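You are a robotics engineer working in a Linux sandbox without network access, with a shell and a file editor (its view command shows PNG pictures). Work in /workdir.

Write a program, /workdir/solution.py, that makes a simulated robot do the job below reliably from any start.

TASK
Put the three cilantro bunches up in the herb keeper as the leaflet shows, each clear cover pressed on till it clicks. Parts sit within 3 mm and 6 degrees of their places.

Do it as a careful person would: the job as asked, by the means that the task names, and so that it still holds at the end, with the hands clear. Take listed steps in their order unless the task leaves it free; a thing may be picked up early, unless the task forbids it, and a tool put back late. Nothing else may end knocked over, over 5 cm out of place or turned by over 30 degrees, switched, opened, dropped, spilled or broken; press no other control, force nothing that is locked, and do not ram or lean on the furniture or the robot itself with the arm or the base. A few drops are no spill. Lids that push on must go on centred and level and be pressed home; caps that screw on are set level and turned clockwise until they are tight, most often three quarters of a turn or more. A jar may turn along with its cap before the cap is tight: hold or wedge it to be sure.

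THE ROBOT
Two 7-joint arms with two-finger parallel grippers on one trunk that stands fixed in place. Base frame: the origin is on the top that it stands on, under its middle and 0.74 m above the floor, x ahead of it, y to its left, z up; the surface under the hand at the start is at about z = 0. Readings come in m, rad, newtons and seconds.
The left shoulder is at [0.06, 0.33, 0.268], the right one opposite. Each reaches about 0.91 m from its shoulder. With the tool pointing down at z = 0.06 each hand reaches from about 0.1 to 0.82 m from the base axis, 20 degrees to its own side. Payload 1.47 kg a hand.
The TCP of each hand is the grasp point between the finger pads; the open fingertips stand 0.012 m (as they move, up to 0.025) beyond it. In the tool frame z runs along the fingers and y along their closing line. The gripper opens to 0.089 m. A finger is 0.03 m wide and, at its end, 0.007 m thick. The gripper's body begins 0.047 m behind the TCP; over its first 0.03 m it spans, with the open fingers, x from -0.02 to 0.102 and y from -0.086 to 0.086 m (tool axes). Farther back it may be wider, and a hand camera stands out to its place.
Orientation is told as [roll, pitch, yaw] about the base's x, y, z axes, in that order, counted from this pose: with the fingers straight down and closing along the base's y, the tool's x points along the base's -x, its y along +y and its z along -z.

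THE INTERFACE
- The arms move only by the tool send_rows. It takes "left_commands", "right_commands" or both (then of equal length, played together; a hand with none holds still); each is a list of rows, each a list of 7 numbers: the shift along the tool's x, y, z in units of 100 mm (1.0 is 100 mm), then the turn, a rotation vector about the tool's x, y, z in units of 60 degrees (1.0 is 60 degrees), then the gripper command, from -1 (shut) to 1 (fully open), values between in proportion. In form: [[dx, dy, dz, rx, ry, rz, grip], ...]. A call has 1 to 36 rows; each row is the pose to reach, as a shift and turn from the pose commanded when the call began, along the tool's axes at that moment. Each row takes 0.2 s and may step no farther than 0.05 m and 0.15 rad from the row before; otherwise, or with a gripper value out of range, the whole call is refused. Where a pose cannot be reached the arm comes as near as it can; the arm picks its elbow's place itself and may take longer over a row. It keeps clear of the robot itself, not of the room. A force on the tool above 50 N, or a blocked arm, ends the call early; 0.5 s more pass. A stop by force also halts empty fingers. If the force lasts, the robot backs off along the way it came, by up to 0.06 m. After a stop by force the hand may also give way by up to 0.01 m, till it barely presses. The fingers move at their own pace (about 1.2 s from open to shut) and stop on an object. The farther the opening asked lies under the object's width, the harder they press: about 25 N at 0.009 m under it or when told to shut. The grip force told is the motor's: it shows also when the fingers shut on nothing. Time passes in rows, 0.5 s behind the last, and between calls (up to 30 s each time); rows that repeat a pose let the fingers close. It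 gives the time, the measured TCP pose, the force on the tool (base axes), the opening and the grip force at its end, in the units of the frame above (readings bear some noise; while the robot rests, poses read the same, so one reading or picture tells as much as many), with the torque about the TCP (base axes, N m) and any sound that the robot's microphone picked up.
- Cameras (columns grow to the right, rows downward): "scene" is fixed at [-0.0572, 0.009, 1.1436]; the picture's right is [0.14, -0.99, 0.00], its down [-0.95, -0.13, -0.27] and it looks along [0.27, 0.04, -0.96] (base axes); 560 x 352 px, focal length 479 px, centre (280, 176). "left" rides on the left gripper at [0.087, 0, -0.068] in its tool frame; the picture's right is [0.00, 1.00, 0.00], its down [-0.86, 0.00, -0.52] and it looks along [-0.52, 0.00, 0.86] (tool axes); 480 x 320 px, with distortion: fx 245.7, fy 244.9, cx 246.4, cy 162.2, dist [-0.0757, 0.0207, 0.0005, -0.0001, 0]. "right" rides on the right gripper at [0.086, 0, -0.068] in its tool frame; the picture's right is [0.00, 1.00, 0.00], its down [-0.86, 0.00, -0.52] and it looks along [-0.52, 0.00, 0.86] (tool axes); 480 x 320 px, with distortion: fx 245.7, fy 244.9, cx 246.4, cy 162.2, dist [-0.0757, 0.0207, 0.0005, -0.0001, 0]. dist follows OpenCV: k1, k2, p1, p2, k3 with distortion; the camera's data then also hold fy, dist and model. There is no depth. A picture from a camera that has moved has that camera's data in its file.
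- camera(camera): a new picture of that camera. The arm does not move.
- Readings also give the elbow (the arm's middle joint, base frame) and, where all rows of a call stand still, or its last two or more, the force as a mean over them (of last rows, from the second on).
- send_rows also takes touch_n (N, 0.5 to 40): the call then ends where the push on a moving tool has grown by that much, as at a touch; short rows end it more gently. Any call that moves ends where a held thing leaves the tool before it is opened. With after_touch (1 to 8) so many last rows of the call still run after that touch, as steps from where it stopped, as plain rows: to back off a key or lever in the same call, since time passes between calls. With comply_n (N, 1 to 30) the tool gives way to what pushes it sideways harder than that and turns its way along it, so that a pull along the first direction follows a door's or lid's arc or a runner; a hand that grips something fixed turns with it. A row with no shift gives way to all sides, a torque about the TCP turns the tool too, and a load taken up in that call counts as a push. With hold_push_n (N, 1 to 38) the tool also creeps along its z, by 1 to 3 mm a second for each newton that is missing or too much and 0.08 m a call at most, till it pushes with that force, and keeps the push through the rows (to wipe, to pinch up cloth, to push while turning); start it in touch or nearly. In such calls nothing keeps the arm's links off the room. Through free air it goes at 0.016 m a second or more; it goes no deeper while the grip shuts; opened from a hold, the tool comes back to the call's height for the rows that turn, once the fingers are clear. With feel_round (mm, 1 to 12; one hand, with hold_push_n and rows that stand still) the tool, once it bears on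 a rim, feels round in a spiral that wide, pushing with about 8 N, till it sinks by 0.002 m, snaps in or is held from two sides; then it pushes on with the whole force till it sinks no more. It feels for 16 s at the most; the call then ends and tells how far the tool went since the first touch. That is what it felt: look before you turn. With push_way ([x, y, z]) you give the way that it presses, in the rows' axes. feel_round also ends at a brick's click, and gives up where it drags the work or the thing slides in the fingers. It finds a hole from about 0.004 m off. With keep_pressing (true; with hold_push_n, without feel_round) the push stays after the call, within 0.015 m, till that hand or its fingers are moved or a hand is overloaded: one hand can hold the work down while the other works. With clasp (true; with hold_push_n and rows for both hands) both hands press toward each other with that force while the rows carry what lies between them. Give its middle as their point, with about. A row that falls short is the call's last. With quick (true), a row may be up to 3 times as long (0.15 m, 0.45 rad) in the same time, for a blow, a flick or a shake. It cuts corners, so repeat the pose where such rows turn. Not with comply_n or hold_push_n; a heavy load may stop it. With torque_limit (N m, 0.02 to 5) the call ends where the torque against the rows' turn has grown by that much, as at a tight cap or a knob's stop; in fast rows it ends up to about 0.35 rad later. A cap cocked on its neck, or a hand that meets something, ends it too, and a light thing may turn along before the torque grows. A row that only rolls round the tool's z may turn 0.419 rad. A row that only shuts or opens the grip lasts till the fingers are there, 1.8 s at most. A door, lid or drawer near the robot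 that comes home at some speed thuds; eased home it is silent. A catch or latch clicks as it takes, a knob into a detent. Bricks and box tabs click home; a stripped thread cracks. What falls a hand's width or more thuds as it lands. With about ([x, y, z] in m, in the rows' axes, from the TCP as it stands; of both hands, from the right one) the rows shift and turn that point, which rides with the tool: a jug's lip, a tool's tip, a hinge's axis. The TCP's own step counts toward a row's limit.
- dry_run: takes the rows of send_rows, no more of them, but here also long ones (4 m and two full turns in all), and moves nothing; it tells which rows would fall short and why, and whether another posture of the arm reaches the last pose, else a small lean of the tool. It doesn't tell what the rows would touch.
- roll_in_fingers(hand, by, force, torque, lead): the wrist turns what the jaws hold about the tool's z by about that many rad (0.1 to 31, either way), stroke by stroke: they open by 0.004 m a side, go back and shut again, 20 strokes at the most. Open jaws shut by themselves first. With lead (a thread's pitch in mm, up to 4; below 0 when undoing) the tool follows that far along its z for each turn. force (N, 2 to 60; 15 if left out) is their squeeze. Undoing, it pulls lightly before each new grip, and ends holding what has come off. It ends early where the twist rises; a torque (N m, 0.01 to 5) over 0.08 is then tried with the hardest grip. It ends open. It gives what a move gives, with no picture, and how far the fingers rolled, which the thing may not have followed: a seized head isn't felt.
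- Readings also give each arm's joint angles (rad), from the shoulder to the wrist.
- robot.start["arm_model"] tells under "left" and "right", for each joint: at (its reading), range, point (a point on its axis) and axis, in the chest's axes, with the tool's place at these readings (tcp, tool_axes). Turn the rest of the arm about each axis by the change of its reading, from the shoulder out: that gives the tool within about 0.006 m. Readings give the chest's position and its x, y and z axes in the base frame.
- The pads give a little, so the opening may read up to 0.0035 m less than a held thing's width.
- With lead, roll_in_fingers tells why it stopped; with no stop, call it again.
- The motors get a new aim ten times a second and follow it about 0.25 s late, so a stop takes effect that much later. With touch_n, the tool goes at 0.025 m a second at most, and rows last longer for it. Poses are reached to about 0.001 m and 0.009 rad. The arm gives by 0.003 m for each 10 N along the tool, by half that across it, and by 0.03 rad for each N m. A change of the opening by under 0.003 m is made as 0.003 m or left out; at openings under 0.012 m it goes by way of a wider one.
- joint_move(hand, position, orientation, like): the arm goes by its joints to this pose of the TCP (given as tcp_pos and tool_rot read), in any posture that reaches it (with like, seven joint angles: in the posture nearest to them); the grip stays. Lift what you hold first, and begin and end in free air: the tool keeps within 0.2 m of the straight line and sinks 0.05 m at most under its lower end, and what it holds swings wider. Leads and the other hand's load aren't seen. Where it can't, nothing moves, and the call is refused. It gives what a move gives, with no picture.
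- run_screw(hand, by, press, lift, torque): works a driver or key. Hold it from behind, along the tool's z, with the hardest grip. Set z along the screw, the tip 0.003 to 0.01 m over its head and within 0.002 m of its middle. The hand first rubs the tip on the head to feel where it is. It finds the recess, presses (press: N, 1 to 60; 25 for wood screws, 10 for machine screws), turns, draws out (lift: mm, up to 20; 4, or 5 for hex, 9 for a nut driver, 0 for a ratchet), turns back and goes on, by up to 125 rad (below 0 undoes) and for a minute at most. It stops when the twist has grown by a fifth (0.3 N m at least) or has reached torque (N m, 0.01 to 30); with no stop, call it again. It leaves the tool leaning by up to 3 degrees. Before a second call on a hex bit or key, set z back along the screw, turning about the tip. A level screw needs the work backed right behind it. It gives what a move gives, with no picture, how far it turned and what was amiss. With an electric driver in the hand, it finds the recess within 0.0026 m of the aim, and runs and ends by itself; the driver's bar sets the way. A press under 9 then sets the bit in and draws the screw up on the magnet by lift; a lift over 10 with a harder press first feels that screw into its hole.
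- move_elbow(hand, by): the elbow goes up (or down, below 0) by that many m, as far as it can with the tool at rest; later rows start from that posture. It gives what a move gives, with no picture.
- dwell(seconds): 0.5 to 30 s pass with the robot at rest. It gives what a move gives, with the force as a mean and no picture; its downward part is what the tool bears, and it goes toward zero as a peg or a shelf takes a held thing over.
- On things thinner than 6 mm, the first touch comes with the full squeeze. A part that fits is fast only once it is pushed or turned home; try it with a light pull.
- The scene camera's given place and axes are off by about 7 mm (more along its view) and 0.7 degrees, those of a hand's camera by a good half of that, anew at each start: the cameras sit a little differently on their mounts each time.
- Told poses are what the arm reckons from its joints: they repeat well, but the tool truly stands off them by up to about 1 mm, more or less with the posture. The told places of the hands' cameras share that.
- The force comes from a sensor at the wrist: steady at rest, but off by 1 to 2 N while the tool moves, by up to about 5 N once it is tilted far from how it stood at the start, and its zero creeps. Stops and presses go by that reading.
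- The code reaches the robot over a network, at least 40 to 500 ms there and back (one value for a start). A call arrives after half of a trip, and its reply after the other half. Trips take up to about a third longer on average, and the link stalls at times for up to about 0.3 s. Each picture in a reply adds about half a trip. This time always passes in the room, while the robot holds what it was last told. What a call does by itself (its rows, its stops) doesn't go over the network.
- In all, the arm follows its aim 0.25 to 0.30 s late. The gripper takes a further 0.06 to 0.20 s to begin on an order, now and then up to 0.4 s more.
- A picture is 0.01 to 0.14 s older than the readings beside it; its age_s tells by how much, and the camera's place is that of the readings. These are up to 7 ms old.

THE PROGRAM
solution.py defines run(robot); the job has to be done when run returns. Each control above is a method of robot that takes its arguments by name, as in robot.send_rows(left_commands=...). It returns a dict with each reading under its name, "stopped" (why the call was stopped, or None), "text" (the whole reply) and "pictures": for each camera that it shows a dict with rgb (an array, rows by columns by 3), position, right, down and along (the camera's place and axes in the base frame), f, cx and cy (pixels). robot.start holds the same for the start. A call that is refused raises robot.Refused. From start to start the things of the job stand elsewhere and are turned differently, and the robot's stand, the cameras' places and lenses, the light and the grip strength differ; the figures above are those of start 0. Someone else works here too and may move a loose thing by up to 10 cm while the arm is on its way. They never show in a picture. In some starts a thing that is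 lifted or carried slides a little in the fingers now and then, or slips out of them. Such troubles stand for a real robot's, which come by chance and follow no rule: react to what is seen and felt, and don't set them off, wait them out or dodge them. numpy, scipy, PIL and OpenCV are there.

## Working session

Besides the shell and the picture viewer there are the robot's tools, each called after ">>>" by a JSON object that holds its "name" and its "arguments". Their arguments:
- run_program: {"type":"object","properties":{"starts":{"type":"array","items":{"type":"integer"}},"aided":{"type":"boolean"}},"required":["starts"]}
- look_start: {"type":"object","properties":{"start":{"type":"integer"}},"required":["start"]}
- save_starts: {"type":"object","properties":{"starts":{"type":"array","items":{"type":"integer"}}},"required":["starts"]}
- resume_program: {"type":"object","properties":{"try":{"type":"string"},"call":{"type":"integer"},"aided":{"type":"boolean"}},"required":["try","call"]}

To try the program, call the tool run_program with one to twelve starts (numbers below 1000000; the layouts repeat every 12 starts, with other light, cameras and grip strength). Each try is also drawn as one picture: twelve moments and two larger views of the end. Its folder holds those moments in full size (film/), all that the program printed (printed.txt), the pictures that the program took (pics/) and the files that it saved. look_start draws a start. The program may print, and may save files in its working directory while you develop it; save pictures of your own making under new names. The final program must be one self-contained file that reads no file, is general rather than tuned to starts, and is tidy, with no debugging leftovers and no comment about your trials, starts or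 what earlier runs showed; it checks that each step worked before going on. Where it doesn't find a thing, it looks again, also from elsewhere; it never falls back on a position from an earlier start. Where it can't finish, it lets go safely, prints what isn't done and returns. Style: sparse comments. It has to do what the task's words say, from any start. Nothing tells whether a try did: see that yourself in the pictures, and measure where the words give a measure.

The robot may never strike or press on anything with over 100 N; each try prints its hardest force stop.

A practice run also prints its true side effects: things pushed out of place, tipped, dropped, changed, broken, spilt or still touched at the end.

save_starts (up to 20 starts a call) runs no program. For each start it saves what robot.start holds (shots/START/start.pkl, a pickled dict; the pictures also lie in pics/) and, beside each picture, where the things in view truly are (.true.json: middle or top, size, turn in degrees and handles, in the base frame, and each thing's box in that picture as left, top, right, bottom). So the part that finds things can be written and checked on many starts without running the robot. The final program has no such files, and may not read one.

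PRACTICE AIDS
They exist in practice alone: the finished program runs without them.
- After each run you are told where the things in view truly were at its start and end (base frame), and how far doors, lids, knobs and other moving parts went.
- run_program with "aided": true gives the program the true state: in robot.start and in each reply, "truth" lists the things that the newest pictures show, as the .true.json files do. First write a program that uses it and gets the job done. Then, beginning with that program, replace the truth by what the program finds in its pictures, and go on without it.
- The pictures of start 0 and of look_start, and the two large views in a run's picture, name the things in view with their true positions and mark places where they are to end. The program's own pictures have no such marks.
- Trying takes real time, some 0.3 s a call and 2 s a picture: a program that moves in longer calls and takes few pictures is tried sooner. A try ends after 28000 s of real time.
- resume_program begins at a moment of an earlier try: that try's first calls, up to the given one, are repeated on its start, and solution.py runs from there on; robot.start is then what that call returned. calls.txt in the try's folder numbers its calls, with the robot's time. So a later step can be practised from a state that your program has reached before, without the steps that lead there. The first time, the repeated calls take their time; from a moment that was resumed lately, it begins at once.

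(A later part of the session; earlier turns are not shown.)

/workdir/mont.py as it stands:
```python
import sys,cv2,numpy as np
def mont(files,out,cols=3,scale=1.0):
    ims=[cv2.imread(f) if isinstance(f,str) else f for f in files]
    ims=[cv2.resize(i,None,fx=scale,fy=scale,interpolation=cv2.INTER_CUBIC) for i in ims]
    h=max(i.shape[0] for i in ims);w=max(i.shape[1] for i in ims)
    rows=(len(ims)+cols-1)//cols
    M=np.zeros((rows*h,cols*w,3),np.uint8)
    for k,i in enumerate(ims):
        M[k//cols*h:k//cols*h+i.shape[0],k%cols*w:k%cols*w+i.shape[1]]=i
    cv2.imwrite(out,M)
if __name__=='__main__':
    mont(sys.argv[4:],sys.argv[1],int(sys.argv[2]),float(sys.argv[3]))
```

View /workdir/v/a.png

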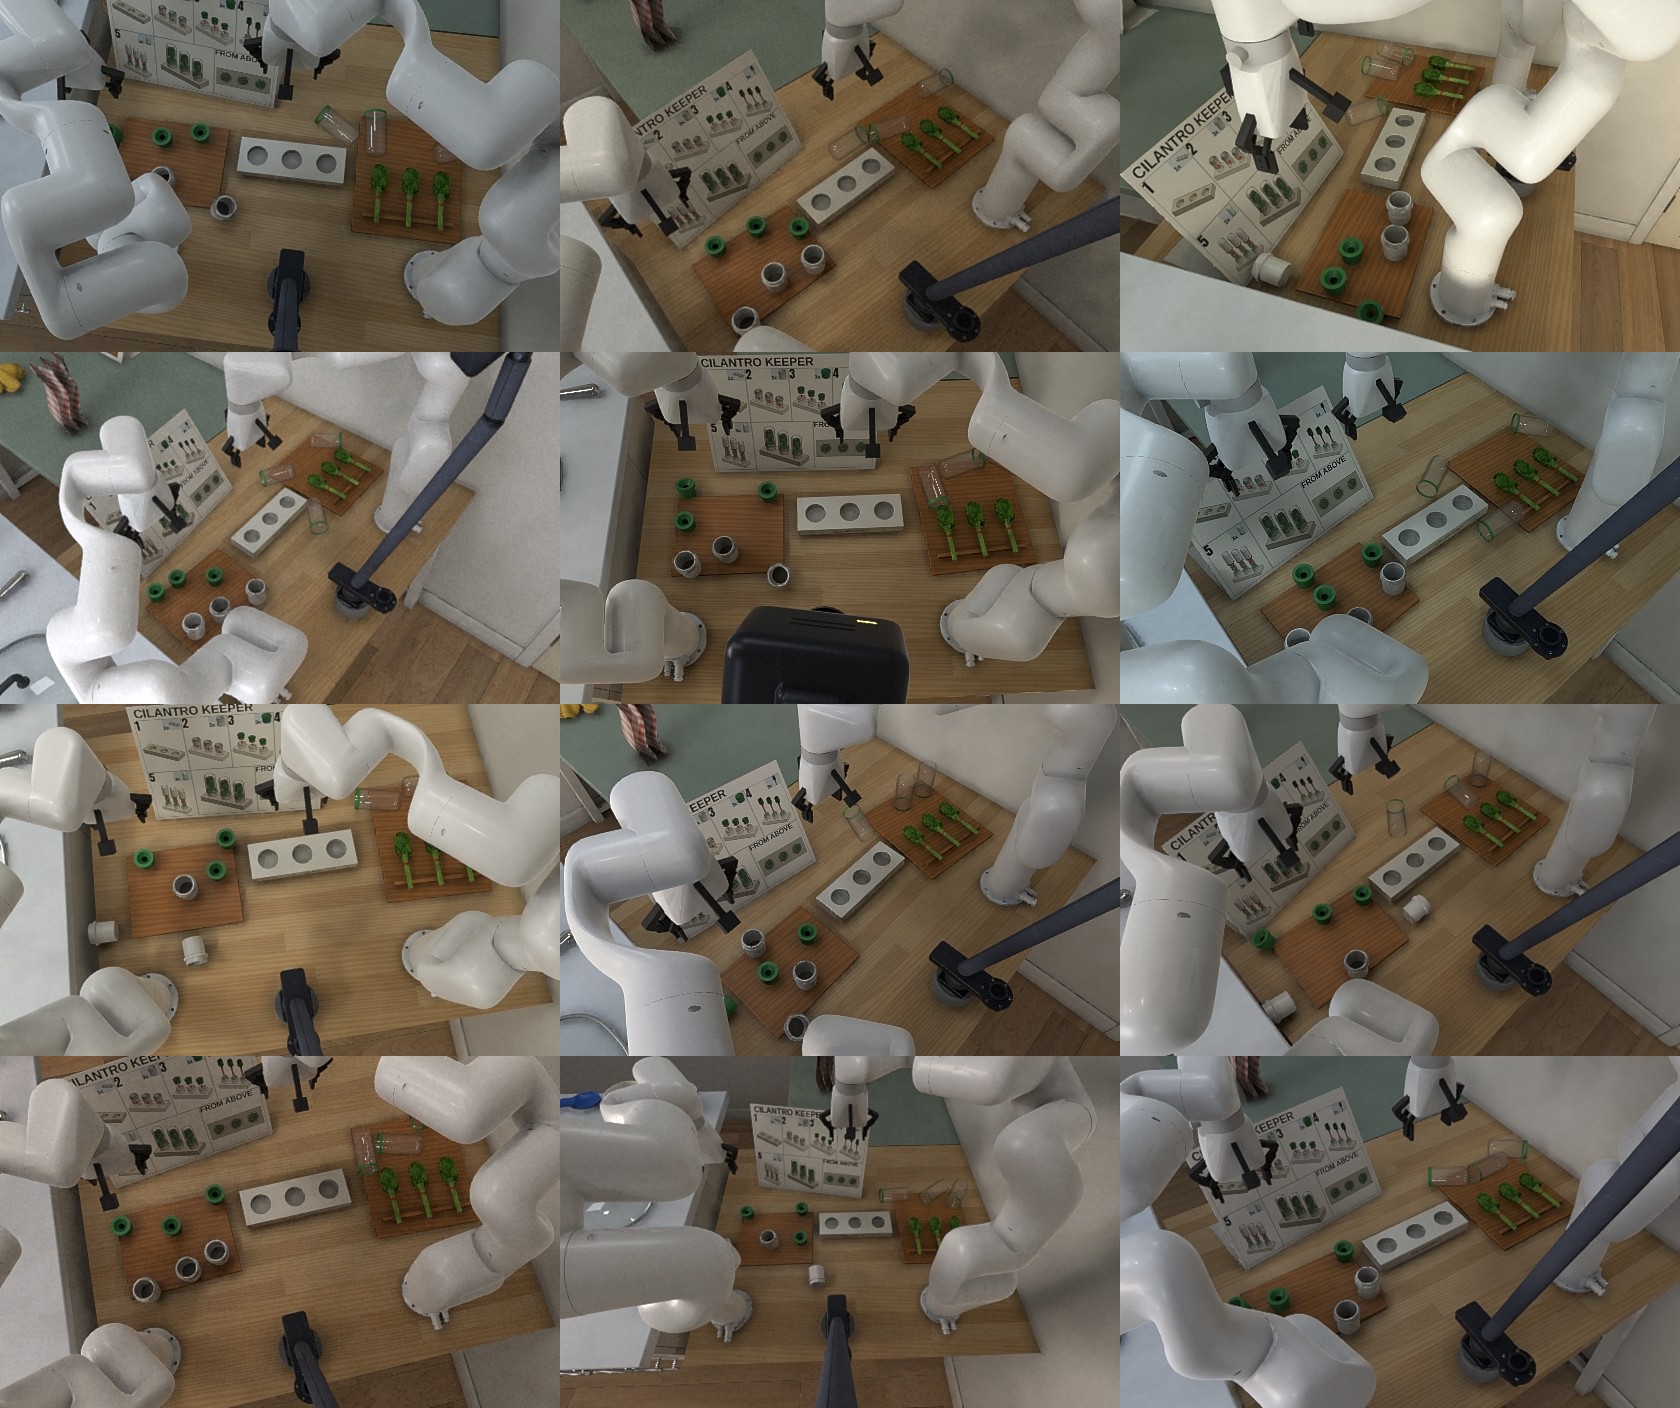

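View /workdir/v/b.png

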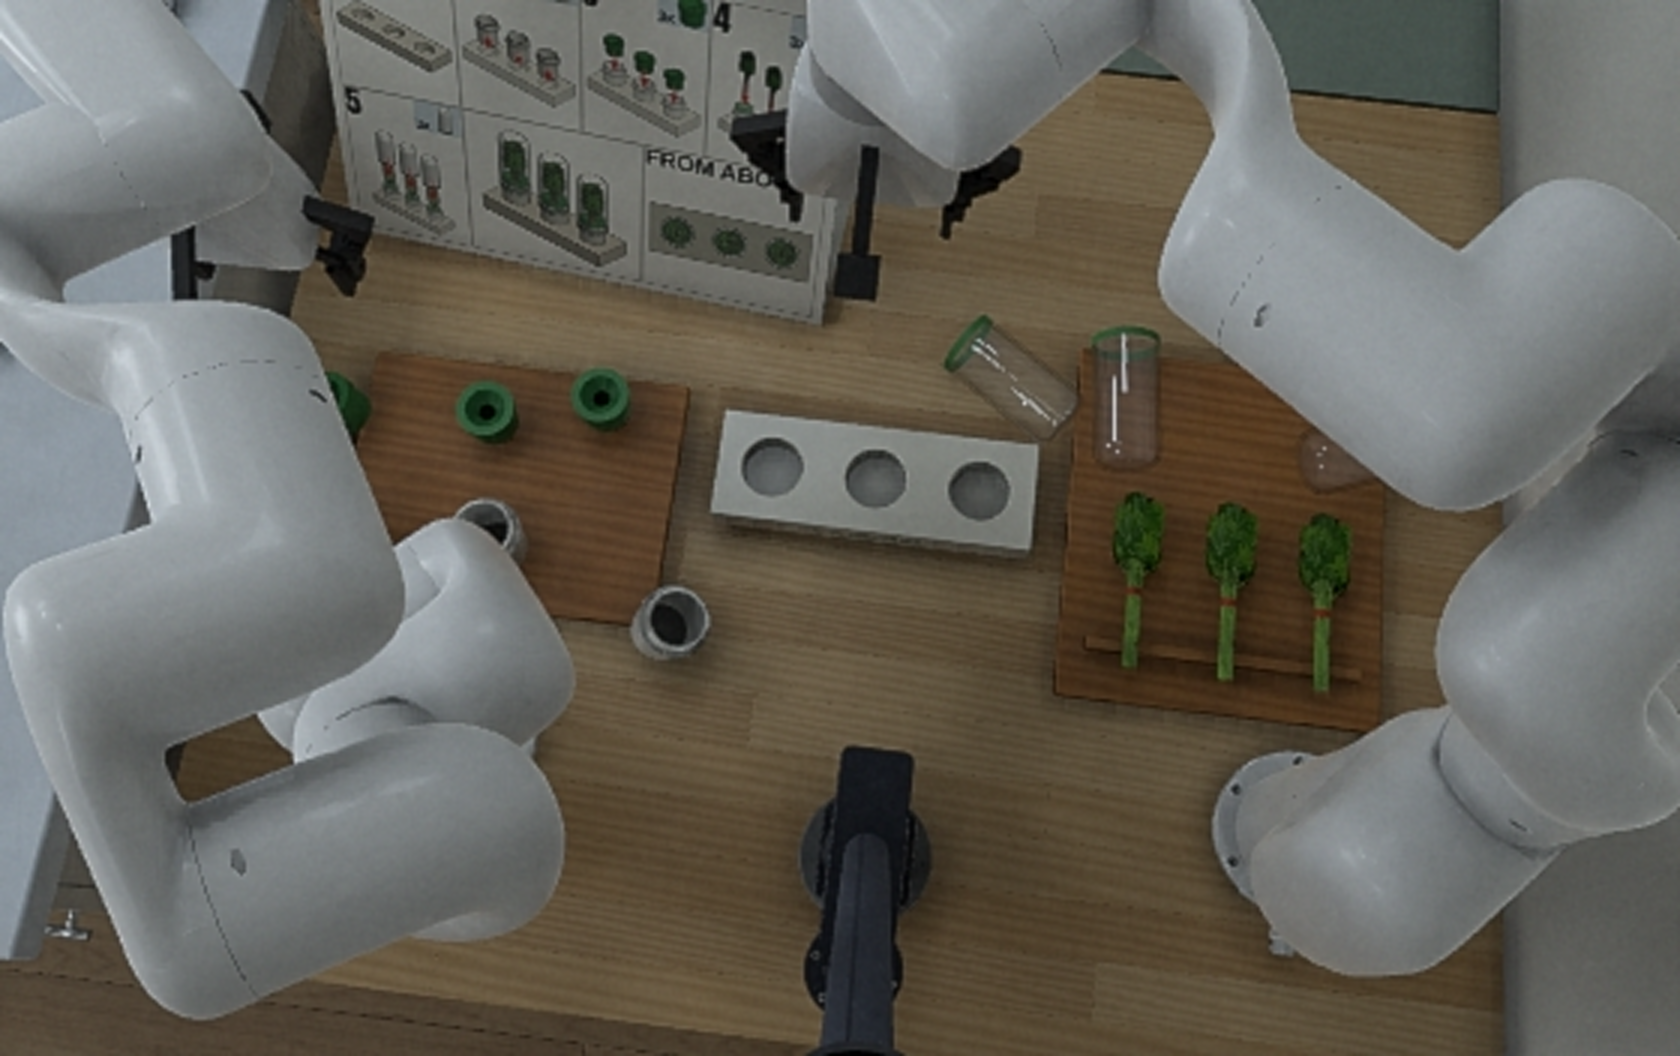

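```bash
cd /workdir; python3 -c "
import json,pickle
for s in range(12):
    T={}
    for c in ['scene','left','right']:
        for t in json.load(open(f'shots/{s}/pics/000_{c}.true.json'))['things']:
            T[(t['name'],tuple(t['centre']))]=t
    d=pickle.load(open(f'shots/{s}/start.pkl','rb'))
    print('==',s,d['left_tcp_pos'],d['right_tcp_pos'],d['pictures']['scene']['position'], d['pictures']['scene']['f'])
    print('   ',d['left_joint angles'],d['right_joint angles'])
    for k in sorted(T):
        t=T[k]
        print('  ',t['name'][:18].ljust(18),t['centre'],t['yaw'],t['tilt'],t['foot_top_z'], t['size'] if t['name'] not in ('keeper cup','stem holder','clear cover','cup board','herb keeper base','herb keeper leaflet') else '')
"
```

```text
== 0 [0.3225, 0.4339, 0.2798] [0.3887, 0.0462, 0.3247] [-0.0572  0.009   1.1436] 478.6
    [-0.784, -0.726, 0.305, 2.478, 0.204, 1.37, 2.552] [0.798, 0.068, 0.058, 1.684, -0.005, 1.389, -2.288]
   cilantro bunch     [0.242, -0.339, 0.03] -90.0 90 [0.01, 0.049] [0.041, 0.039, 0.144]
   cilantro bunch     [0.242, -0.264, 0.03] -90.0 90 [0.01, 0.049] [0.041, 0.039, 0.144]
   cilantro bunch     [0.242, -0.189, 0.03] -90.0 90 [0.01, 0.049] [0.041, 0.039, 0.144]
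   clear cover        [0.371, -0.371, 0.038] -159.0 90 [0.01, 0.066] 
   clear cover        [0.388, -0.171, 0.038] -177.0 90 [0.01, 0.066] 
   clear cover        [0.399, -0.08, 0.028] -125.0 90 [0.0, 0.056] 
   cup board          [0.265, 0.326, 0.005] -90.0 0 [0.0, 0.01] 
   glass lid          [0.33, 0.83, 0.2] -86.0 0 [0.16, 0.241] [0.32, 0.257, 0.081]
   herb keeper base   [0.3, 0.026, 0.016] -90.0 0 [0.0, 0.032] 
   herb keeper leafle [0.557, 0.289, 0.133] -96.0 0 [0.0, 0.265] 
   keeper cup         [0.159, 0.174, 0.035] -28.0 20 [-0.006, 0.075] 
   keeper cup         [0.192, 0.437, 0.039] 96.0 0 [0.01, 0.068] 
   keeper cup         [0.21, 0.326, 0.039] -90.0 0 [0.01, 0.068] 
   stem holder        [0.312, 0.477, 0.023] 22.0 20 [-0.004, 0.051] 
   stem holder        [0.317, 0.349, 0.028] 136.0 0 [0.01, 0.046] 
   stem holder        [0.34, 0.258, 0.028] 169.0 0 [0.01, 0.046] 
== 1 [0.4155, 0.3352, 0.2544] [0.4394, -0.1441, 0.2717] [-0.1222  0.3438  0.9843] 437.4
    [1.187, -0.787, -0.932, 2.318, -0.616, 1.4, -2.594] [1.456, -0.305, -0.894, 2.101, -0.25, 1.246, -2.475]
   cilantro bunch     [0.3, -0.448, 0.03] -90.0 90 [0.01, 0.049] [0.041, 0.039, 0.144]
   cilantro bunch     [0.3, -0.373, 0.03] -90.0 90 [0.01, 0.049] [0.041, 0.039, 0.144]
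   cilantro bunch     [0.3, -0.298, 0.03] -90.0 90 [0.01, 0.049] [0.041, 0.039, 0.144]
   clear cover        [0.408, -0.287, 0.038] 163.0 90 [0.004, 0.072] 
   clear cover        [0.448, -0.503, 0.037] 177.0 89 [0.004, 0.071] 
   clear cover        [0.45, -0.164, 0.028] 89.0 90 [0.0, 0.056] 
   cup board          [0.315, 0.213, 0.005] -93.0 0 [0.0, 0.01] 
   herb board         [0.353, -0.373, 0.011] -90.0 0 [0.0, 0.023] [0.26, 0.3, 0.022]
   herb keeper base   [0.35, -0.074, 0.016] -90.0 0 [0.0, 0.032] 
   herb keeper leafle [0.603, 0.149, 0.133] -82.0 0 [0.0, 0.265] 
   keeper cup         [0.217, 0.319, 0.039] 131.0 0 [0.01, 0.068] 
   keeper cup         [0.236, 0.124, 0.039] -21.0 0 [0.01, 0.068] 
   keeper cup         [0.26, 0.216, 0.039] -93.0 0 [0.01, 0.068] 
   stem holder        [0.325, 0.099, 0.028] 97.0 0 [0.01, 0.046] 
   stem holder        [0.396, 0.175, 0.028] -18.0 0 [0.01, 0.046] 
   stem holder        [0.414, 0.277, 0.028] -21.0 0 [0.01, 0.046] 
== 2 [0.3534, 0.3586, 0.3394] [0.4623, -0.006, 0.3373] [0.0636 0.7819 0.7684] 444.5
    [-0.798, -0.73, 0.464, 2.262, 0.304, 1.555, 2.697] [0.459, 0.136, 0.239, 1.569, -0.031, 1.44, -2.443]
   cilantro bunch     [0.239, -0.41, 0.03] -93.0 90 [0.01, 0.049] [0.041, 0.039, 0.144]
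   cilantro bunch     [0.242, -0.335, 0.03] -93.0 90 [0.01, 0.049] [0.041, 0.039, 0.144]
   cilantro bunch     [0.245, -0.26, 0.03] -93.0 90 [0.01, 0.049] [0.041, 0.039, 0.144]
   clear cover        [0.413, -0.12, 0.028] 47.0 90 [0.0, 0.056] 
   clear cover        [0.422, -0.418, 0.038] 62.0 90 [0.01, 0.066] 
   clear cover        [0.428, -0.314, 0.038] 169.0 90 [0.01, 0.066] 
   cup board          [0.265, 0.276, 0.005] -90.0 0 [0.0, 0.01] 
   herb keeper base   [0.3, -0.024, 0.016] -90.0 0 [0.0, 0.032] 
   herb keeper leafle [0.536, 0.225, 0.133] -96.0 0 [0.0, 0.265] 
   keeper cup         [0.21, 0.276, 0.039] -90.0 0 [0.01, 0.068] 
   keeper cup         [0.227, 0.188, 0.039] -113.0 0 [0.01, 0.068] 
   keeper cup         [0.42, 0.394, 0.026] 87.0 85 [-0.01, 0.063] 
   stem holder        [0.21, 0.425, 0.024] 175.0 22 [-0.003, 0.05] 
   stem holder        [0.289, 0.314, 0.028] -16.0 0 [0.01, 0.046] 
   stem holder        [0.296, 0.387, 0.028] -172.0 0 [0.01, 0.046] 
== 3 [0.3523, 0.3004, 0.3532] [0.3888, -0.0441, 0.3031] [-0.2694  0.6302  1.1655] 483.6
    [1.393, -1.014, -0.693, 2.18, -0.592, 1.806, -2.32] [0.628, -0.148, 0.082, 1.984, 0.012, 1.304, -2.438]
   cilantro bunch     [0.292, -0.439, 0.03] -90.0 90 [0.01, 0.049] [0.041, 0.039, 0.144]
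   cilantro bunch     [0.292, -0.364, 0.03] -90.0 90 [0.01, 0.049] [0.041, 0.039, 0.144]
   cilantro bunch     [0.292, -0.289, 0.03] -90.0 90 [0.01, 0.049] [0.041, 0.039, 0.144]
   clear cover        [0.25, -0.175, 0.028] 46.0 90 [-0.009, 0.065] 
   clear cover        [0.421, -0.461, 0.038] -54.0 90 [0.004, 0.071] 
   clear cover        [0.446, -0.231, 0.037] 145.0 89 [0.004, 0.071] 
   cup board          [0.319, 0.237, 0.005] -94.0 0 [0.0, 0.01] 
   herb board         [0.345, -0.364, 0.011] -90.0 0 [0.0, 0.023] [0.26, 0.3, 0.022]
   herb keeper base   [0.35, -0.074, 0.016] -90.0 0 [0.0, 0.032] 
   herb keeper leafle [0.619, 0.103, 0.133] -84.0 0 [0.0, 0.265] 
   keeper cup         [0.211, 0.153, 0.039] 24.0 0 [0.01, 0.068] 
   keeper cup         [0.248, 0.253, 0.039] -76.0 0 [0.01, 0.068] 
   keeper cup         [0.27, 0.33, 0.039] -94.0 0 [0.01, 0.068] 
   stem holder        [0.338, 0.185, 0.028] -122.0 0 [0.01, 0.046] 
   stem holder        [0.414, 0.255, 0.028] -92.0 0 [0.01, 0.046] 
   stem holder        [0.428, 0.321, 0.028] -3.0 0 [0.01, 0.046] 
== 4 [0.4077, 0.2185, 0.3261] [0.3788, -0.0988, 0.3259] [-0.1513 -0.0051  1.1079] 483.6
    [1.459, -0.67, -0.831, 2.114, -0.476, 1.525, -2.368] [0.836, -0.293, -0.178, 2.056, -0.052, 1.377, -2.466]
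   cilantro bunch     [0.285, -0.311, 0.03] -85.0 90 [0.01, 0.049] [0.041, 0.039, 0.144]
   cilantro bunch     [0.291, -0.386, 0.03] -85.0 90 [0.01, 0.049] [0.041, 0.039, 0.144]
   cilantro bunch     [0.298, -0.461, 0.03] -85.0 90 [0.01, 0.049] [0.041, 0.039, 0.144]
   clear cover        [0.413, -0.286, 0.038] 57.0 90 [0.01, 0.066] 
   clear cover        [0.469, -0.366, 0.038] -166.0 90 [0.01, 0.066] 
   clear cover        [0.484, -0.48, 0.038] -43.0 90 [0.01, 0.066] 
   cup board          [0.315, 0.226, 0.005] -90.0 0 [0.0, 0.01] 
   herb board         [0.344, -0.381, 0.011] -85.0 0 [0.0, 0.023] [0.26, 0.3, 0.022]
   herb keeper base   [0.35, -0.074, 0.016] -90.0 0 [0.0, 0.032] 
   herb keeper leafle [0.584, 0.059, 0.133] -91.0 0 [0.0, 0.265] 
   keeper cup         [0.193, 0.099, 0.035] -99.0 20 [-0.004, 0.073] 
   keeper cup         [0.227, 0.312, 0.039] 134.0 0 [0.01, 0.068] 
   keeper cup         [0.26, 0.226, 0.039] -90.0 0 [0.01, 0.068] 
   stem holder        [0.339, 0.329, 0.028] -13.0 0 [0.01, 0.046] 
   stem holder        [0.413, 0.129, 0.028] 25.0 0 [0.01, 0.046] 
   stem holder        [0.436, 0.336, 0.023] 54.0 21 [-0.005, 0.052] 
== 5 [0.3685, 0.2791, 0.3568] [0.4627, -0.0105, 0.2507] [-0.2039  0.4642  0.9111] 483.6
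    [1.232, -0.805, -0.661, 2.149, -0.461, 1.67, -2.456] [0.51, 0.134, 0.173, 1.815, -0.024, 1.194, -2.454]
   cilantro bunch     [0.242, -0.439, 0.03] -90.0 90 [0.01, 0.049] [0.041, 0.039, 0.144]
   cilantro bunch     [0.242, -0.364, 0.03] -90.0 90 [0.01, 0.049] [0.041, 0.039, 0.144]
   cilantro bunch     [0.242, -0.289, 0.03] -90.0 90 [0.01, 0.049] [0.041, 0.039, 0.144]
   clear cover        [0.2, -0.191, 0.033] 149.0 84 [-0.006, 0.072] 
   clear cover        [0.382, -0.509, 0.035] -134.0 99 [-0.001, 0.072] 
   clear cover        [0.416, -0.17, 0.028] -62.0 90 [0.0, 0.056] 
   cup board          [0.268, 0.228, 0.005] -87.0 0 [0.0, 0.01] 
   herb keeper base   [0.3, -0.074, 0.016] -90.0 0 [0.0, 0.032] 
   herb keeper leafle [0.542, 0.205, 0.133] -83.0 0 [0.0, 0.265] 
   keeper cup         [0.19, 0.233, 0.039] 111.0 0 [0.01, 0.068] 
   keeper cup         [0.224, 0.349, 0.039] 42.0 0 [0.01, 0.068] 
   keeper cup         [0.231, 0.113, 0.039] 112.0 0 [0.01, 0.068] 
   stem holder        [0.289, 0.25, 0.028] 82.0 0 [0.01, 0.046] 
   stem holder        [0.313, 0.107, 0.028] -21.0 0 [0.01, 0.046] 
   stem holder        [0.363, 0.256, 0.028] -91.0 0 [0.01, 0.046] 
== 6 [0.4165, 0.3029, 0.2483] [0.3865, -0.0635, 0.2818] [-0.0024  0.0472  1.1597] 483.6
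    [0.949, -0.557, -0.738, 2.353, -0.384, 1.243, -2.719] [0.66, -0.19, 0.023, 2.089, 0.003, 1.243, -2.461]
   cilantro bunch     [0.29, -0.47, 0.03] -92.0 90 [0.01, 0.049] [0.041, 0.039, 0.144]
   cilantro bunch     [0.293, -0.396, 0.03] -92.0 90 [0.01, 0.049] [0.041, 0.039, 0.144]
   cilantro bunch     [0.296, -0.321, 0.03] -92.0 90 [0.01, 0.049] [0.041, 0.039, 0.144]
   clear cover        [0.416, -0.479, 0.038] 39.0 90 [0.01, 0.066] 
   clear cover        [0.458, -0.285, 0.038] -169.0 90 [0.01, 0.066] 
   clear cover        [0.48, -0.41, 0.038] 173.0 90 [0.01, 0.066] 
   cup board          [0.315, 0.226, 0.005] -90.0 0 [0.0, 0.01] 
   glass lid          [0.38, 0.73, 0.2] -86.0 0 [0.16, 0.241] [0.32, 0.257, 0.081]
   herb keeper base   [0.35, -0.074, 0.016] -90.0 0 [0.0, 0.032] 
   herb keeper leafle [0.584, 0.059, 0.133] -95.0 0 [0.0, 0.265] 
   keeper cup         [0.156, 0.215, 0.026] 99.0 85 [-0.014, 0.067] 
   keeper cup         [0.233, 0.421, 0.026] -148.0 85 [-0.008, 0.06] 
   keeper cup         [0.307, 0.216, 0.039] 57.0 0 [0.01, 0.068] 
   stem holder        [0.338, 0.139, 0.028] -3.0 0 [0.01, 0.046] 
   stem holder        [0.395, 0.308, 0.028] 35.0 0 [0.01, 0.046] 
   stem holder        [0.416, 0.105, 0.028] 79.0 0 [0.01, 0.046] 
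== 7 [0.3582, 0.3396, 0.3507] [0.4603, -0.045, 0.2472] [-0.0484  0.4428  0.9556] 429.2
    [1.009, -0.846, -0.632, 2.197, -0.461, 1.676, -2.639] [0.412, 0.063, 0.213, 1.913, -0.014, 1.168, -2.512]
   cilantro bunch     [0.281, -0.43, 0.03] -98.0 90 [0.01, 0.049] [0.041, 0.039, 0.144]
   cilantro bunch     [0.291, -0.355, 0.03] -98.0 90 [0.01, 0.049] [0.041, 0.039, 0.144]
   cilantro bunch     [0.301, -0.281, 0.03] -98.0 90 [0.01, 0.049] [0.041, 0.039, 0.144]
   clear cover        [0.435, -0.466, 0.066] -98.0 0 [0.01, 0.122] 
   clear cover        [0.447, -0.377, 0.066] -98.0 0 [0.01, 0.122] 
   clear cover        [0.483, -0.216, 0.028] 158.0 90 [0.0, 0.056] 
   cup board          [0.315, 0.226, 0.005] -90.0 0 [0.0, 0.01] 
   herb board         [0.344, -0.363, 0.011] -98.0 0 [0.0, 0.023] [0.26, 0.3, 0.022]
   herb keeper base   [0.35, -0.074, 0.016] -90.0 0 [0.0, 0.032] 
   herb keeper leafle [0.62, 0.149, 0.133] -99.0 0 [0.0, 0.265] 
   keeper cup         [0.193, 0.321, 0.035] -99.0 20 [-0.003, 0.073] 
   keeper cup         [0.26, 0.226, 0.039] -90.0 0 [0.01, 0.068] 
   keeper cup         [0.408, 0.253, 0.039] 0.0 0 [0.01, 0.068] 
   stem holder        [0.329, 0.279, 0.028] -178.0 0 [0.01, 0.046] 
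   stem holder        [0.335, 0.146, 0.028] -123.0 0 [0.01, 0.046] 
   stem holder        [0.345, 0.396, 0.022] -166.0 83 [-0.014, 0.057] 
== 8 [0.3597, 0.2914, 0.3569] [0.4626, -0.0109, 0.2876] [-0.1211  0.4321  0.9505] 421.8
    [1.229, -0.86, -0.654, 2.168, -0.483, 1.703, -2.445] [0.447, 0.124, 0.239, 1.724, -0.031, 1.297, -2.449]
   cilantro bunch     [0.292, -0.439, 0.03] -90.0 90 [0.01, 0.049] [0.041, 0.039, 0.144]
   cilantro bunch     [0.292, -0.364, 0.03] -90.0 90 [0.01, 0.049] [0.041, 0.039, 0.144]
   cilantro bunch     [0.292, -0.289, 0.03] -90.0 90 [0.01, 0.049] [0.041, 0.039, 0.144]
   clear cover        [0.432, -0.352, 0.038] 166.0 90 [0.01, 0.066] 
   clear cover        [0.45, -0.454, 0.066] -90.0 0 [0.01, 0.122] 
   clear cover        [0.496, -0.14, 0.028] 52.0 90 [-0.011, 0.067] 
   cup board          [0.309, 0.222, 0.005] -93.0 0 [0.0, 0.01] 
   herb keeper base   [0.35, -0.074, 0.016] -90.0 0 [0.0, 0.032] 
   herb keeper leafle [0.601, 0.198, 0.133] -78.0 0 [0.0, 0.265] 
   keeper cup         [0.222, 0.238, 0.039] 63.0 0 [0.01, 0.068] 
   keeper cup         [0.24, 0.031, 0.026] 177.0 85 [-0.015, 0.068] 
   keeper cup         [0.266, 0.422, 0.026] -41.0 85 [-0.007, 0.06] 
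   stem holder        [0.36, 0.105, 0.028] 98.0 0 [0.01, 0.046] 
   stem holder        [0.385, 0.212, 0.028] -14.0 0 [0.01, 0.046] 
   stem holder        [0.427, 0.357, 0.024] 91.0 25 [-0.006, 0.054] 
== 9 [0.4088, 0.2789, 0.2571] [0.5111, -0.0915, 0.2661] [-0.0105  0.0453  1.149 ] 483.6
    [0.99, -0.569, -0.702, 2.346, -0.372, 1.271, -2.656] [0.12, 0.122, 0.389, 1.794, -0.049, 1.234, -2.618]
   cilantro bunch     [0.294, -0.455, 0.03] -92.0 90 [0.01, 0.049] [0.041, 0.039, 0.144]
   cilantro bunch     [0.297, -0.381, 0.03] -92.0 90 [0.01, 0.049] [0.041, 0.039, 0.144]
   cilantro bunch     [0.3, -0.306, 0.03] -92.0 90 [0.01, 0.049] [0.041, 0.039, 0.144]
   clear cover        [0.42, -0.36, 0.038] -109.0 90 [0.01, 0.066] 
   clear cover        [0.428, -0.269, 0.038] -7.0 90 [0.01, 0.066] 
   clear cover        [0.484, -0.47, 0.038] -32.0 90 [0.01, 0.066] 
   cup board          [0.306, 0.229, 0.005] -88.0 0 [0.0, 0.01] 
   herb board         [0.35, -0.383, 0.011] -92.0 0 [0.0, 0.023] [0.26, 0.3, 0.022]
   herb keeper base   [0.35, -0.074, 0.016] -90.0 0 [0.0, 0.032] 
   herb keeper leafle [0.605, 0.159, 0.133] -82.0 0 [0.0, 0.265] 
   keeper cup         [0.205, 0.311, 0.039] 169.0 0 [0.01, 0.068] 
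   keeper cup         [0.23, 0.209, 0.039] -176.0 0 [0.01, 0.068] 
   keeper cup         [0.254, 0.137, 0.039] -88.0 0 [0.01, 0.068] 
   stem holder        [0.344, 0.23, 0.028] 152.0 0 [0.01, 0.046] 
   stem holder        [0.37, 0.346, 0.028] -78.0 0 [0.01, 0.046] 
   stem holder        [0.398, 0.114, 0.028] 32.0 0 [0.01, 0.046] 
== 10 [0.4129, 0.339, 0.2552] [0.5283, -0.0497, 0.2683] [-0.0917 -0.0019  0.7822] 240.0
    [-0.995, -0.628, 0.792, 2.342, 0.45, 1.299, 2.705] [0.087, 0.267, 0.522, 1.628, -0.138, 1.283, -2.508]
   cilantro bunch     [0.292, -0.439, 0.03] -90.0 90 [0.01, 0.049] [0.041, 0.039, 0.144]
   cilantro bunch     [0.292, -0.364, 0.03] -90.0 90 [0.01, 0.049] [0.041, 0.039, 0.144]
   cilantro bunch     [0.292, -0.289, 0.03] -90.0 90 [0.01, 0.049] [0.041, 0.039, 0.144]
   clear cover        [0.465, -0.233, 0.038] -177.0 90 [0.01, 0.066] 
   clear cover        [0.47, -0.478, 0.038] 48.0 90 [0.01, 0.066] 
   clear cover        [0.478, -0.391, 0.038] -139.0 90 [0.01, 0.066] 
   cup board          [0.311, 0.216, 0.005] -89.0 0 [0.0, 0.01] 
   glass lid          [0.38, 0.73, 0.2] -86.0 0 [0.16, 0.241] [0.32, 0.257, 0.081]
   herb keeper base   [0.35, -0.074, 0.016] -90.0 0 [0.0, 0.032] 
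   herb keeper leafle [0.611, 0.083, 0.133] -100.0 0 [0.0, 0.265] 
   keeper cup         [0.155, 0.063, 0.026] 74.0 85 [-0.009, 0.062] 
   keeper cup         [0.285, 0.227, 0.039] 155.0 0 [0.01, 0.068] 
   stem holder        [0.291, 0.121, 0.028] -115.0 0 [0.01, 0.046] 
   stem holder        [0.404, 0.324, 0.028] 18.0 0 [0.01, 0.046] 
   stem holder        [0.414, 0.121, 0.028] 124.0 0 [0.01, 0.046] 
== 11 [0.4498, 0.2763, 0.2781] [0.3747, -0.1126, 0.3152] [-0.3195  0.4088  0.9167] 483.6
    [1.297, -0.552, -0.948, 2.166, -0.452, 1.346, -2.606] [0.853, -0.339, -0.209, 2.124, -0.07, 1.349, -2.475]
   cilantro bunch     [0.292, -0.439, 0.03] -90.0 90 [0.01, 0.049] [0.041, 0.039, 0.144]
   cilantro bunch     [0.292, -0.364, 0.03] -90.0 90 [0.01, 0.049] [0.041, 0.039, 0.144]
   cilantro bunch     [0.292, -0.289, 0.03] -90.0 90 [0.01, 0.049] [0.041, 0.039, 0.144]
   clear cover        [0.438, -0.382, 0.038] -174.0 90 [0.01, 0.066] 
   clear cover        [0.465, -0.262, 0.038] 147.0 90 [0.01, 0.066] 
   clear cover        [0.472, -0.479, 0.038] -45.0 90 [0.01, 0.066] 
   cup board          [0.319, 0.229, 0.005] -91.0 0 [0.0, 0.01] 
   herb board         [0.345, -0.364, 0.011] -90.0 0 [0.0, 0.023] [0.26, 0.3, 0.022]
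   herb keeper base   [0.35, -0.074, 0.016] -90.0 0 [0.0, 0.032] 
   herb keeper leafle [0.608, 0.129, 0.133] -83.0 0 [0.0, 0.265] 
   keeper cup         [0.217, 0.192, 0.039] -110.0 0 [0.01, 0.068] 
   keeper cup         [0.272, 0.11, 0.039] 11.0 0 [0.01, 0.068] 
   stem holder        [0.345, 0.295, 0.028] 89.0 0 [0.01, 0.046] 
   stem holder        [0.373, 0.376, 0.024] 22.0 23 [-0.005, 0.052] 
   stem holder        [0.389, 0.108, 0.028] -59.0 0 [0.01, 0.046] 
```

```bash
cd /workdir; cat > lib0.py <<'E'
import numpy as np, cv2, pickle, json
from scipy.spatial.transform import Rotation as Rot
R0=np.diag([-1.,1,-1])
def rpy2R(r): return Rot.from_euler('xyz',r).as_matrix()@R0
def R2rpy(R): return Rot.from_matrix(R@R0.T).as_euler('xyz')
def D(*a): return rpy2R(np.radians(a))
class Arm:
    def __init__(s,robot,side):
        s.r=robot;s.side=side;s.g=1.0;s.upd(robot.start)
    def upd(s,r):
        s.last=r;s.p=np.array(r[s.side+'_tcp_pos']);s.R=rpy2R(r[s.side+'_tool_rot']);s.q=np.array(r[s.side+'_joint angles'])
    def rows(s,p,R,g=None,v=0.04,w=0.13):
        g=s.g if g is None else g
        d=s.R.T@(np.array(p)-s.p);rv=Rot.from_matrix(s.R.T@R).as_rotvec()
        n=int(max(1,np.ceil(np.linalg.norm(d)/v),np.ceil(np.linalg.norm(rv)/w)))
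        return [[*(d*k/n*10),*(rv*k/n/(np.pi/3)),g] for k in range(1,n+1)]
    def go(s,p,R=None,g=None,v=0.04,w=0.13,**kw):
        R=s.R if R is None else R
        while True:
            rows=s.rows(p,R,g,v,w)
            r=s.r.send_rows(**{s.side+'_commands':rows[:36]},**kw);s.upd(r)
            if r['stopped'] or len(rows)<=36: break
        if g is not None:s.g=g
        if r['stopped']:print('STOP',r['stopped'])
        return r
    def grip(s,g):
        s.g=g
        r=s.r.send_rows(**{s.side+'_commands':[[0,0,0,0,0,0,g]]});s.upd(r);return r
    def look(s,name=None):
        r=s.r.camera(camera=s.side)
        return r['pictures'][s.side]
E
cat > mk.sh <<'E'
cat lib0.py $1 > solution.py
E
cat > e1.py <<'E'
def run(robot):
    L=Arm(robot,'left');Rr=Arm(robot,'right')
    for y in (0.37,0.29,0.2):
        r=L.go([0.42,y,0.20],D(0,-35,0));L.look()
    print(r['text']);print(r.keys());print(r['pictures'].keys())
    L.go([0.30,0.3,0.2],D(0,0,0))
    L.go([0.25,0.326,0.12],D(0,0,0));L.look()
    L.go([0.20,0.326,0.16],D(0,25,0));L.look()
    L.go([0.33,0.326,0.10],D(0,0,0));L.look()
    L.go([0.30,0.4,0.30],D(0,0,0))
    Rr.go([0.30,0.026,0.15],D(0,0,0));Rr.look()
    Rr.go([0.36,-0.13,0.15],D(0,0,0));Rr.look()
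    Rr.go([0.25,-0.26,0.12],D(0,0,0));Rr.look()
    Rr.go([0.37,-0.33,0.15],D(0,0,0));Rr.look()
    robot.camera(camera='scene')
E
sh mk.sh e1.py
```

```text
(no output)
```

>>> {"name": "run_program", "arguments": {"starts": [0], "aided": true}}

```text
start 0: the program ran to its end; ended at 29 s after 23 calls; force stops 0; side effects: none; picture: runs/003_start0/film.png
truly, at the start (base frame, m): keeper cup middle [0.159, 0.174, 0.035], turned -28.0 degrees; stem holder middle [0.34, 0.258, 0.028], turned 169.0 degrees; cilantro bunch middle [0.242, -0.189, 0.03], turned -90.0 degrees; keeper cup middle [0.21, 0.326, 0.039], turned -90.0 degrees; stem holder middle [0.317, 0.349, 0.028], turned 136.0 degrees; cilantro bunch middle [0.242, -0.264, 0.03], turned -90.0 degrees; keeper cup middle [0.192, 0.437, 0.039], turned 96.0 degrees; stem holder middle [0.312, 0.477, 0.023], turned 22.0 degrees; cilantro bunch middle [0.242, -0.339, 0.03], turned -90.0 degrees; clear cover middle [0.399, -0.08, 0.028], turned -125.0 degrees; clear cover middle [0.388, -0.171, 0.038], turned -177.0 degrees; clear cover middle [0.371, -0.371, 0.038], turned -159.0 degrees; cup board middle [0.265, 0.326, 0.005], turned -90.0 degrees; herb keeper base middle [0.3, 0.026, 0.016], turned -90.0 degrees; herb keeper leaflet middle [0.557, 0.289, 0.133], turned -96.0 degrees; glass lid middle [0.33, 0.83, 0.2], turned -86.0 degrees
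truly, at the end (base frame, m): keeper cup middle [0.159, 0.174, 0.035], turned -28.0 degrees; stem holder middle [0.34, 0.258, 0.028], turned 169.0 degrees; cilantro bunch middle [0.242, -0.189, 0.03], turned -90.0 degrees; keeper cup middle [0.21, 0.326, 0.039], turned -90.0 degrees; stem holder middle [0.317, 0.349, 0.028], turned 136.0 degrees; cilantro bunch middle [0.242, -0.264, 0.03], turned -90.0 degrees; keeper cup middle [0.192, 0.437, 0.039], turned 96.0 degrees; stem holder middle [0.312, 0.477, 0.023], turned 22.0 degrees; cilantro bunch middle [0.242, -0.339, 0.03], turned -90.0 degrees; clear cover middle [0.399, -0.08, 0.028], turned -125.0 degrees; clear cover middle [0.388, -0.171, 0.038], turned -177.0 degrees; clear cover middle [0.371, -0.371, 0.038], turned -159.0 degrees; herb board middle [0.295, -0.264, 0.011], turned -90.0 degrees; herb keeper base middle [0.3, 0.026, 0.016], turned -90.0 degrees; cup board middle [0.265, 0.326, 0.005], turned -90.0 degrees; herb keeper leaflet middle [0.557, 0.289, 0.133], turned -96.0 degrees
time_s: 5.8
left_tcp_pos: [0.4197, 0.2007, 0.1996]
left_tool_rot: [-0.002, -0.613, -0.002]
left_contact_force: [-0.2, -0.1, 0.7]
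left_torque: [-0.04, 0.07, 0.01]
left_opening: 0.0888
left_grasp_force: 0.1
left_joint angles: [-0.41, -0.881, 1.004, 2.827, 0.979, 0.469, 2.92]
left_elbow: [-0.1129, 0.2061, 0.4759]
right_tcp_pos: [0.3888, 0.0462, 0.3246]
right_tool_rot: [0.0, -0.002, 0.002]
right_contact_force: [-0.1, -0.1, 0.1]
right_torque: [0.02, -0.02, 0.0]
right_opening: 0.0888
right_grasp_force: 0.0
right_joint angles: [0.798, 0.068, 0.058, 1.684, -0.005, 1.389, -2.288]
right_elbow: [0.108, -0.276, 0.5569]
left joints allow a turn about the tool's z of: [6.283, -0.349]
chest position: [0.0002, 0.0, 0.2681]
chest axes: [[1.0, 0.0, 0.0], [0.0, 1.0, 0.0], [0.0, 0.0, 1.0]]
dict_keys(['stopped', 'text', 'time_s', 'left_tcp_pos', 'left_tool_rot', 'left_contact_force', 'left_torque', 'left_opening', 'left_grasp_force', 'left_joint angles', 'left_elbow', 'right_tcp_pos', 'right_tool_rot', 'right_contact_force', 'right_torque', 'right_opening', 'right_grasp_force', 'right_joint angles', 'right_elbow', "left joints allow a turn about the tool's z of", 'chest position', 'chest axes', 'truth', 'pictures'])
dict_keys([])
STOP stopped in row 4 (right hand): the arm was blocked (forearm on something outside); the commanded pose is now the measured one
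STOP stopped in row 4 (right hand): the arm was blocked (forearm on something outside); the commanded pose is now the measured one
```

```bash
cd /workdir; ls runs/003_start0 runs/003_start0/*/; cat runs/003_start0/calls.txt | cut -c1-200; python3 mont.py v/a.png 3 1.3 $(ls runs/003_start0/pics/*.png | grep -v 000_)
```

```text
runs/003_start0:
calls.txt
film
film.png
pics
printed.txt
solution.py

runs/003_start0/film/:
00_0s.png
01_6s.png
02_6s.png
03_12s.png
04_12s.png
05_19s.png
06_19s.png
07_25s.png
08_25s.png
09_28s.png
10_28s.png
11_29s.png

runs/003_start0/pics/:
000_left.json
000_left.png
000_right.json
000_right.png
000_scene.json
000_scene.png
002_left.json
002_left.png
004_left.json
004_left.png
007_left.json
007_left.png
010_left.json
010_left.png
013_left.json
013_left.png
015_left.json
015_left.png
019_right.json
019_right.png
021_right.json
021_right.png
024_right.json
024_right.png
026_right.json
026_right.png
027_scene.json
027_scene.png
1 1.8 s send_rows
2 2.2 s camera
3 3.7 s send_rows
4 4.0 s camera
5 5.8 s send_rows
6 6.1 s camera
7 8.2 s send_rows
8 9.7 s send_rows
9 10.0 s camera
10 12.3 s send_rows
11 12.7 s camera
12 14.6 s send_rows
13 14.9 s camera
14 17.2 s send_rows
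15 19.1 s send_rows
16 19.5 s camera
17 21.6 s send_rows
18 21.9 s camera
19 24.5 s send_rows
20 24.9 s camera
21 27.5 s send_rows
22 27.8 s camera
23 28.4 s camera
```

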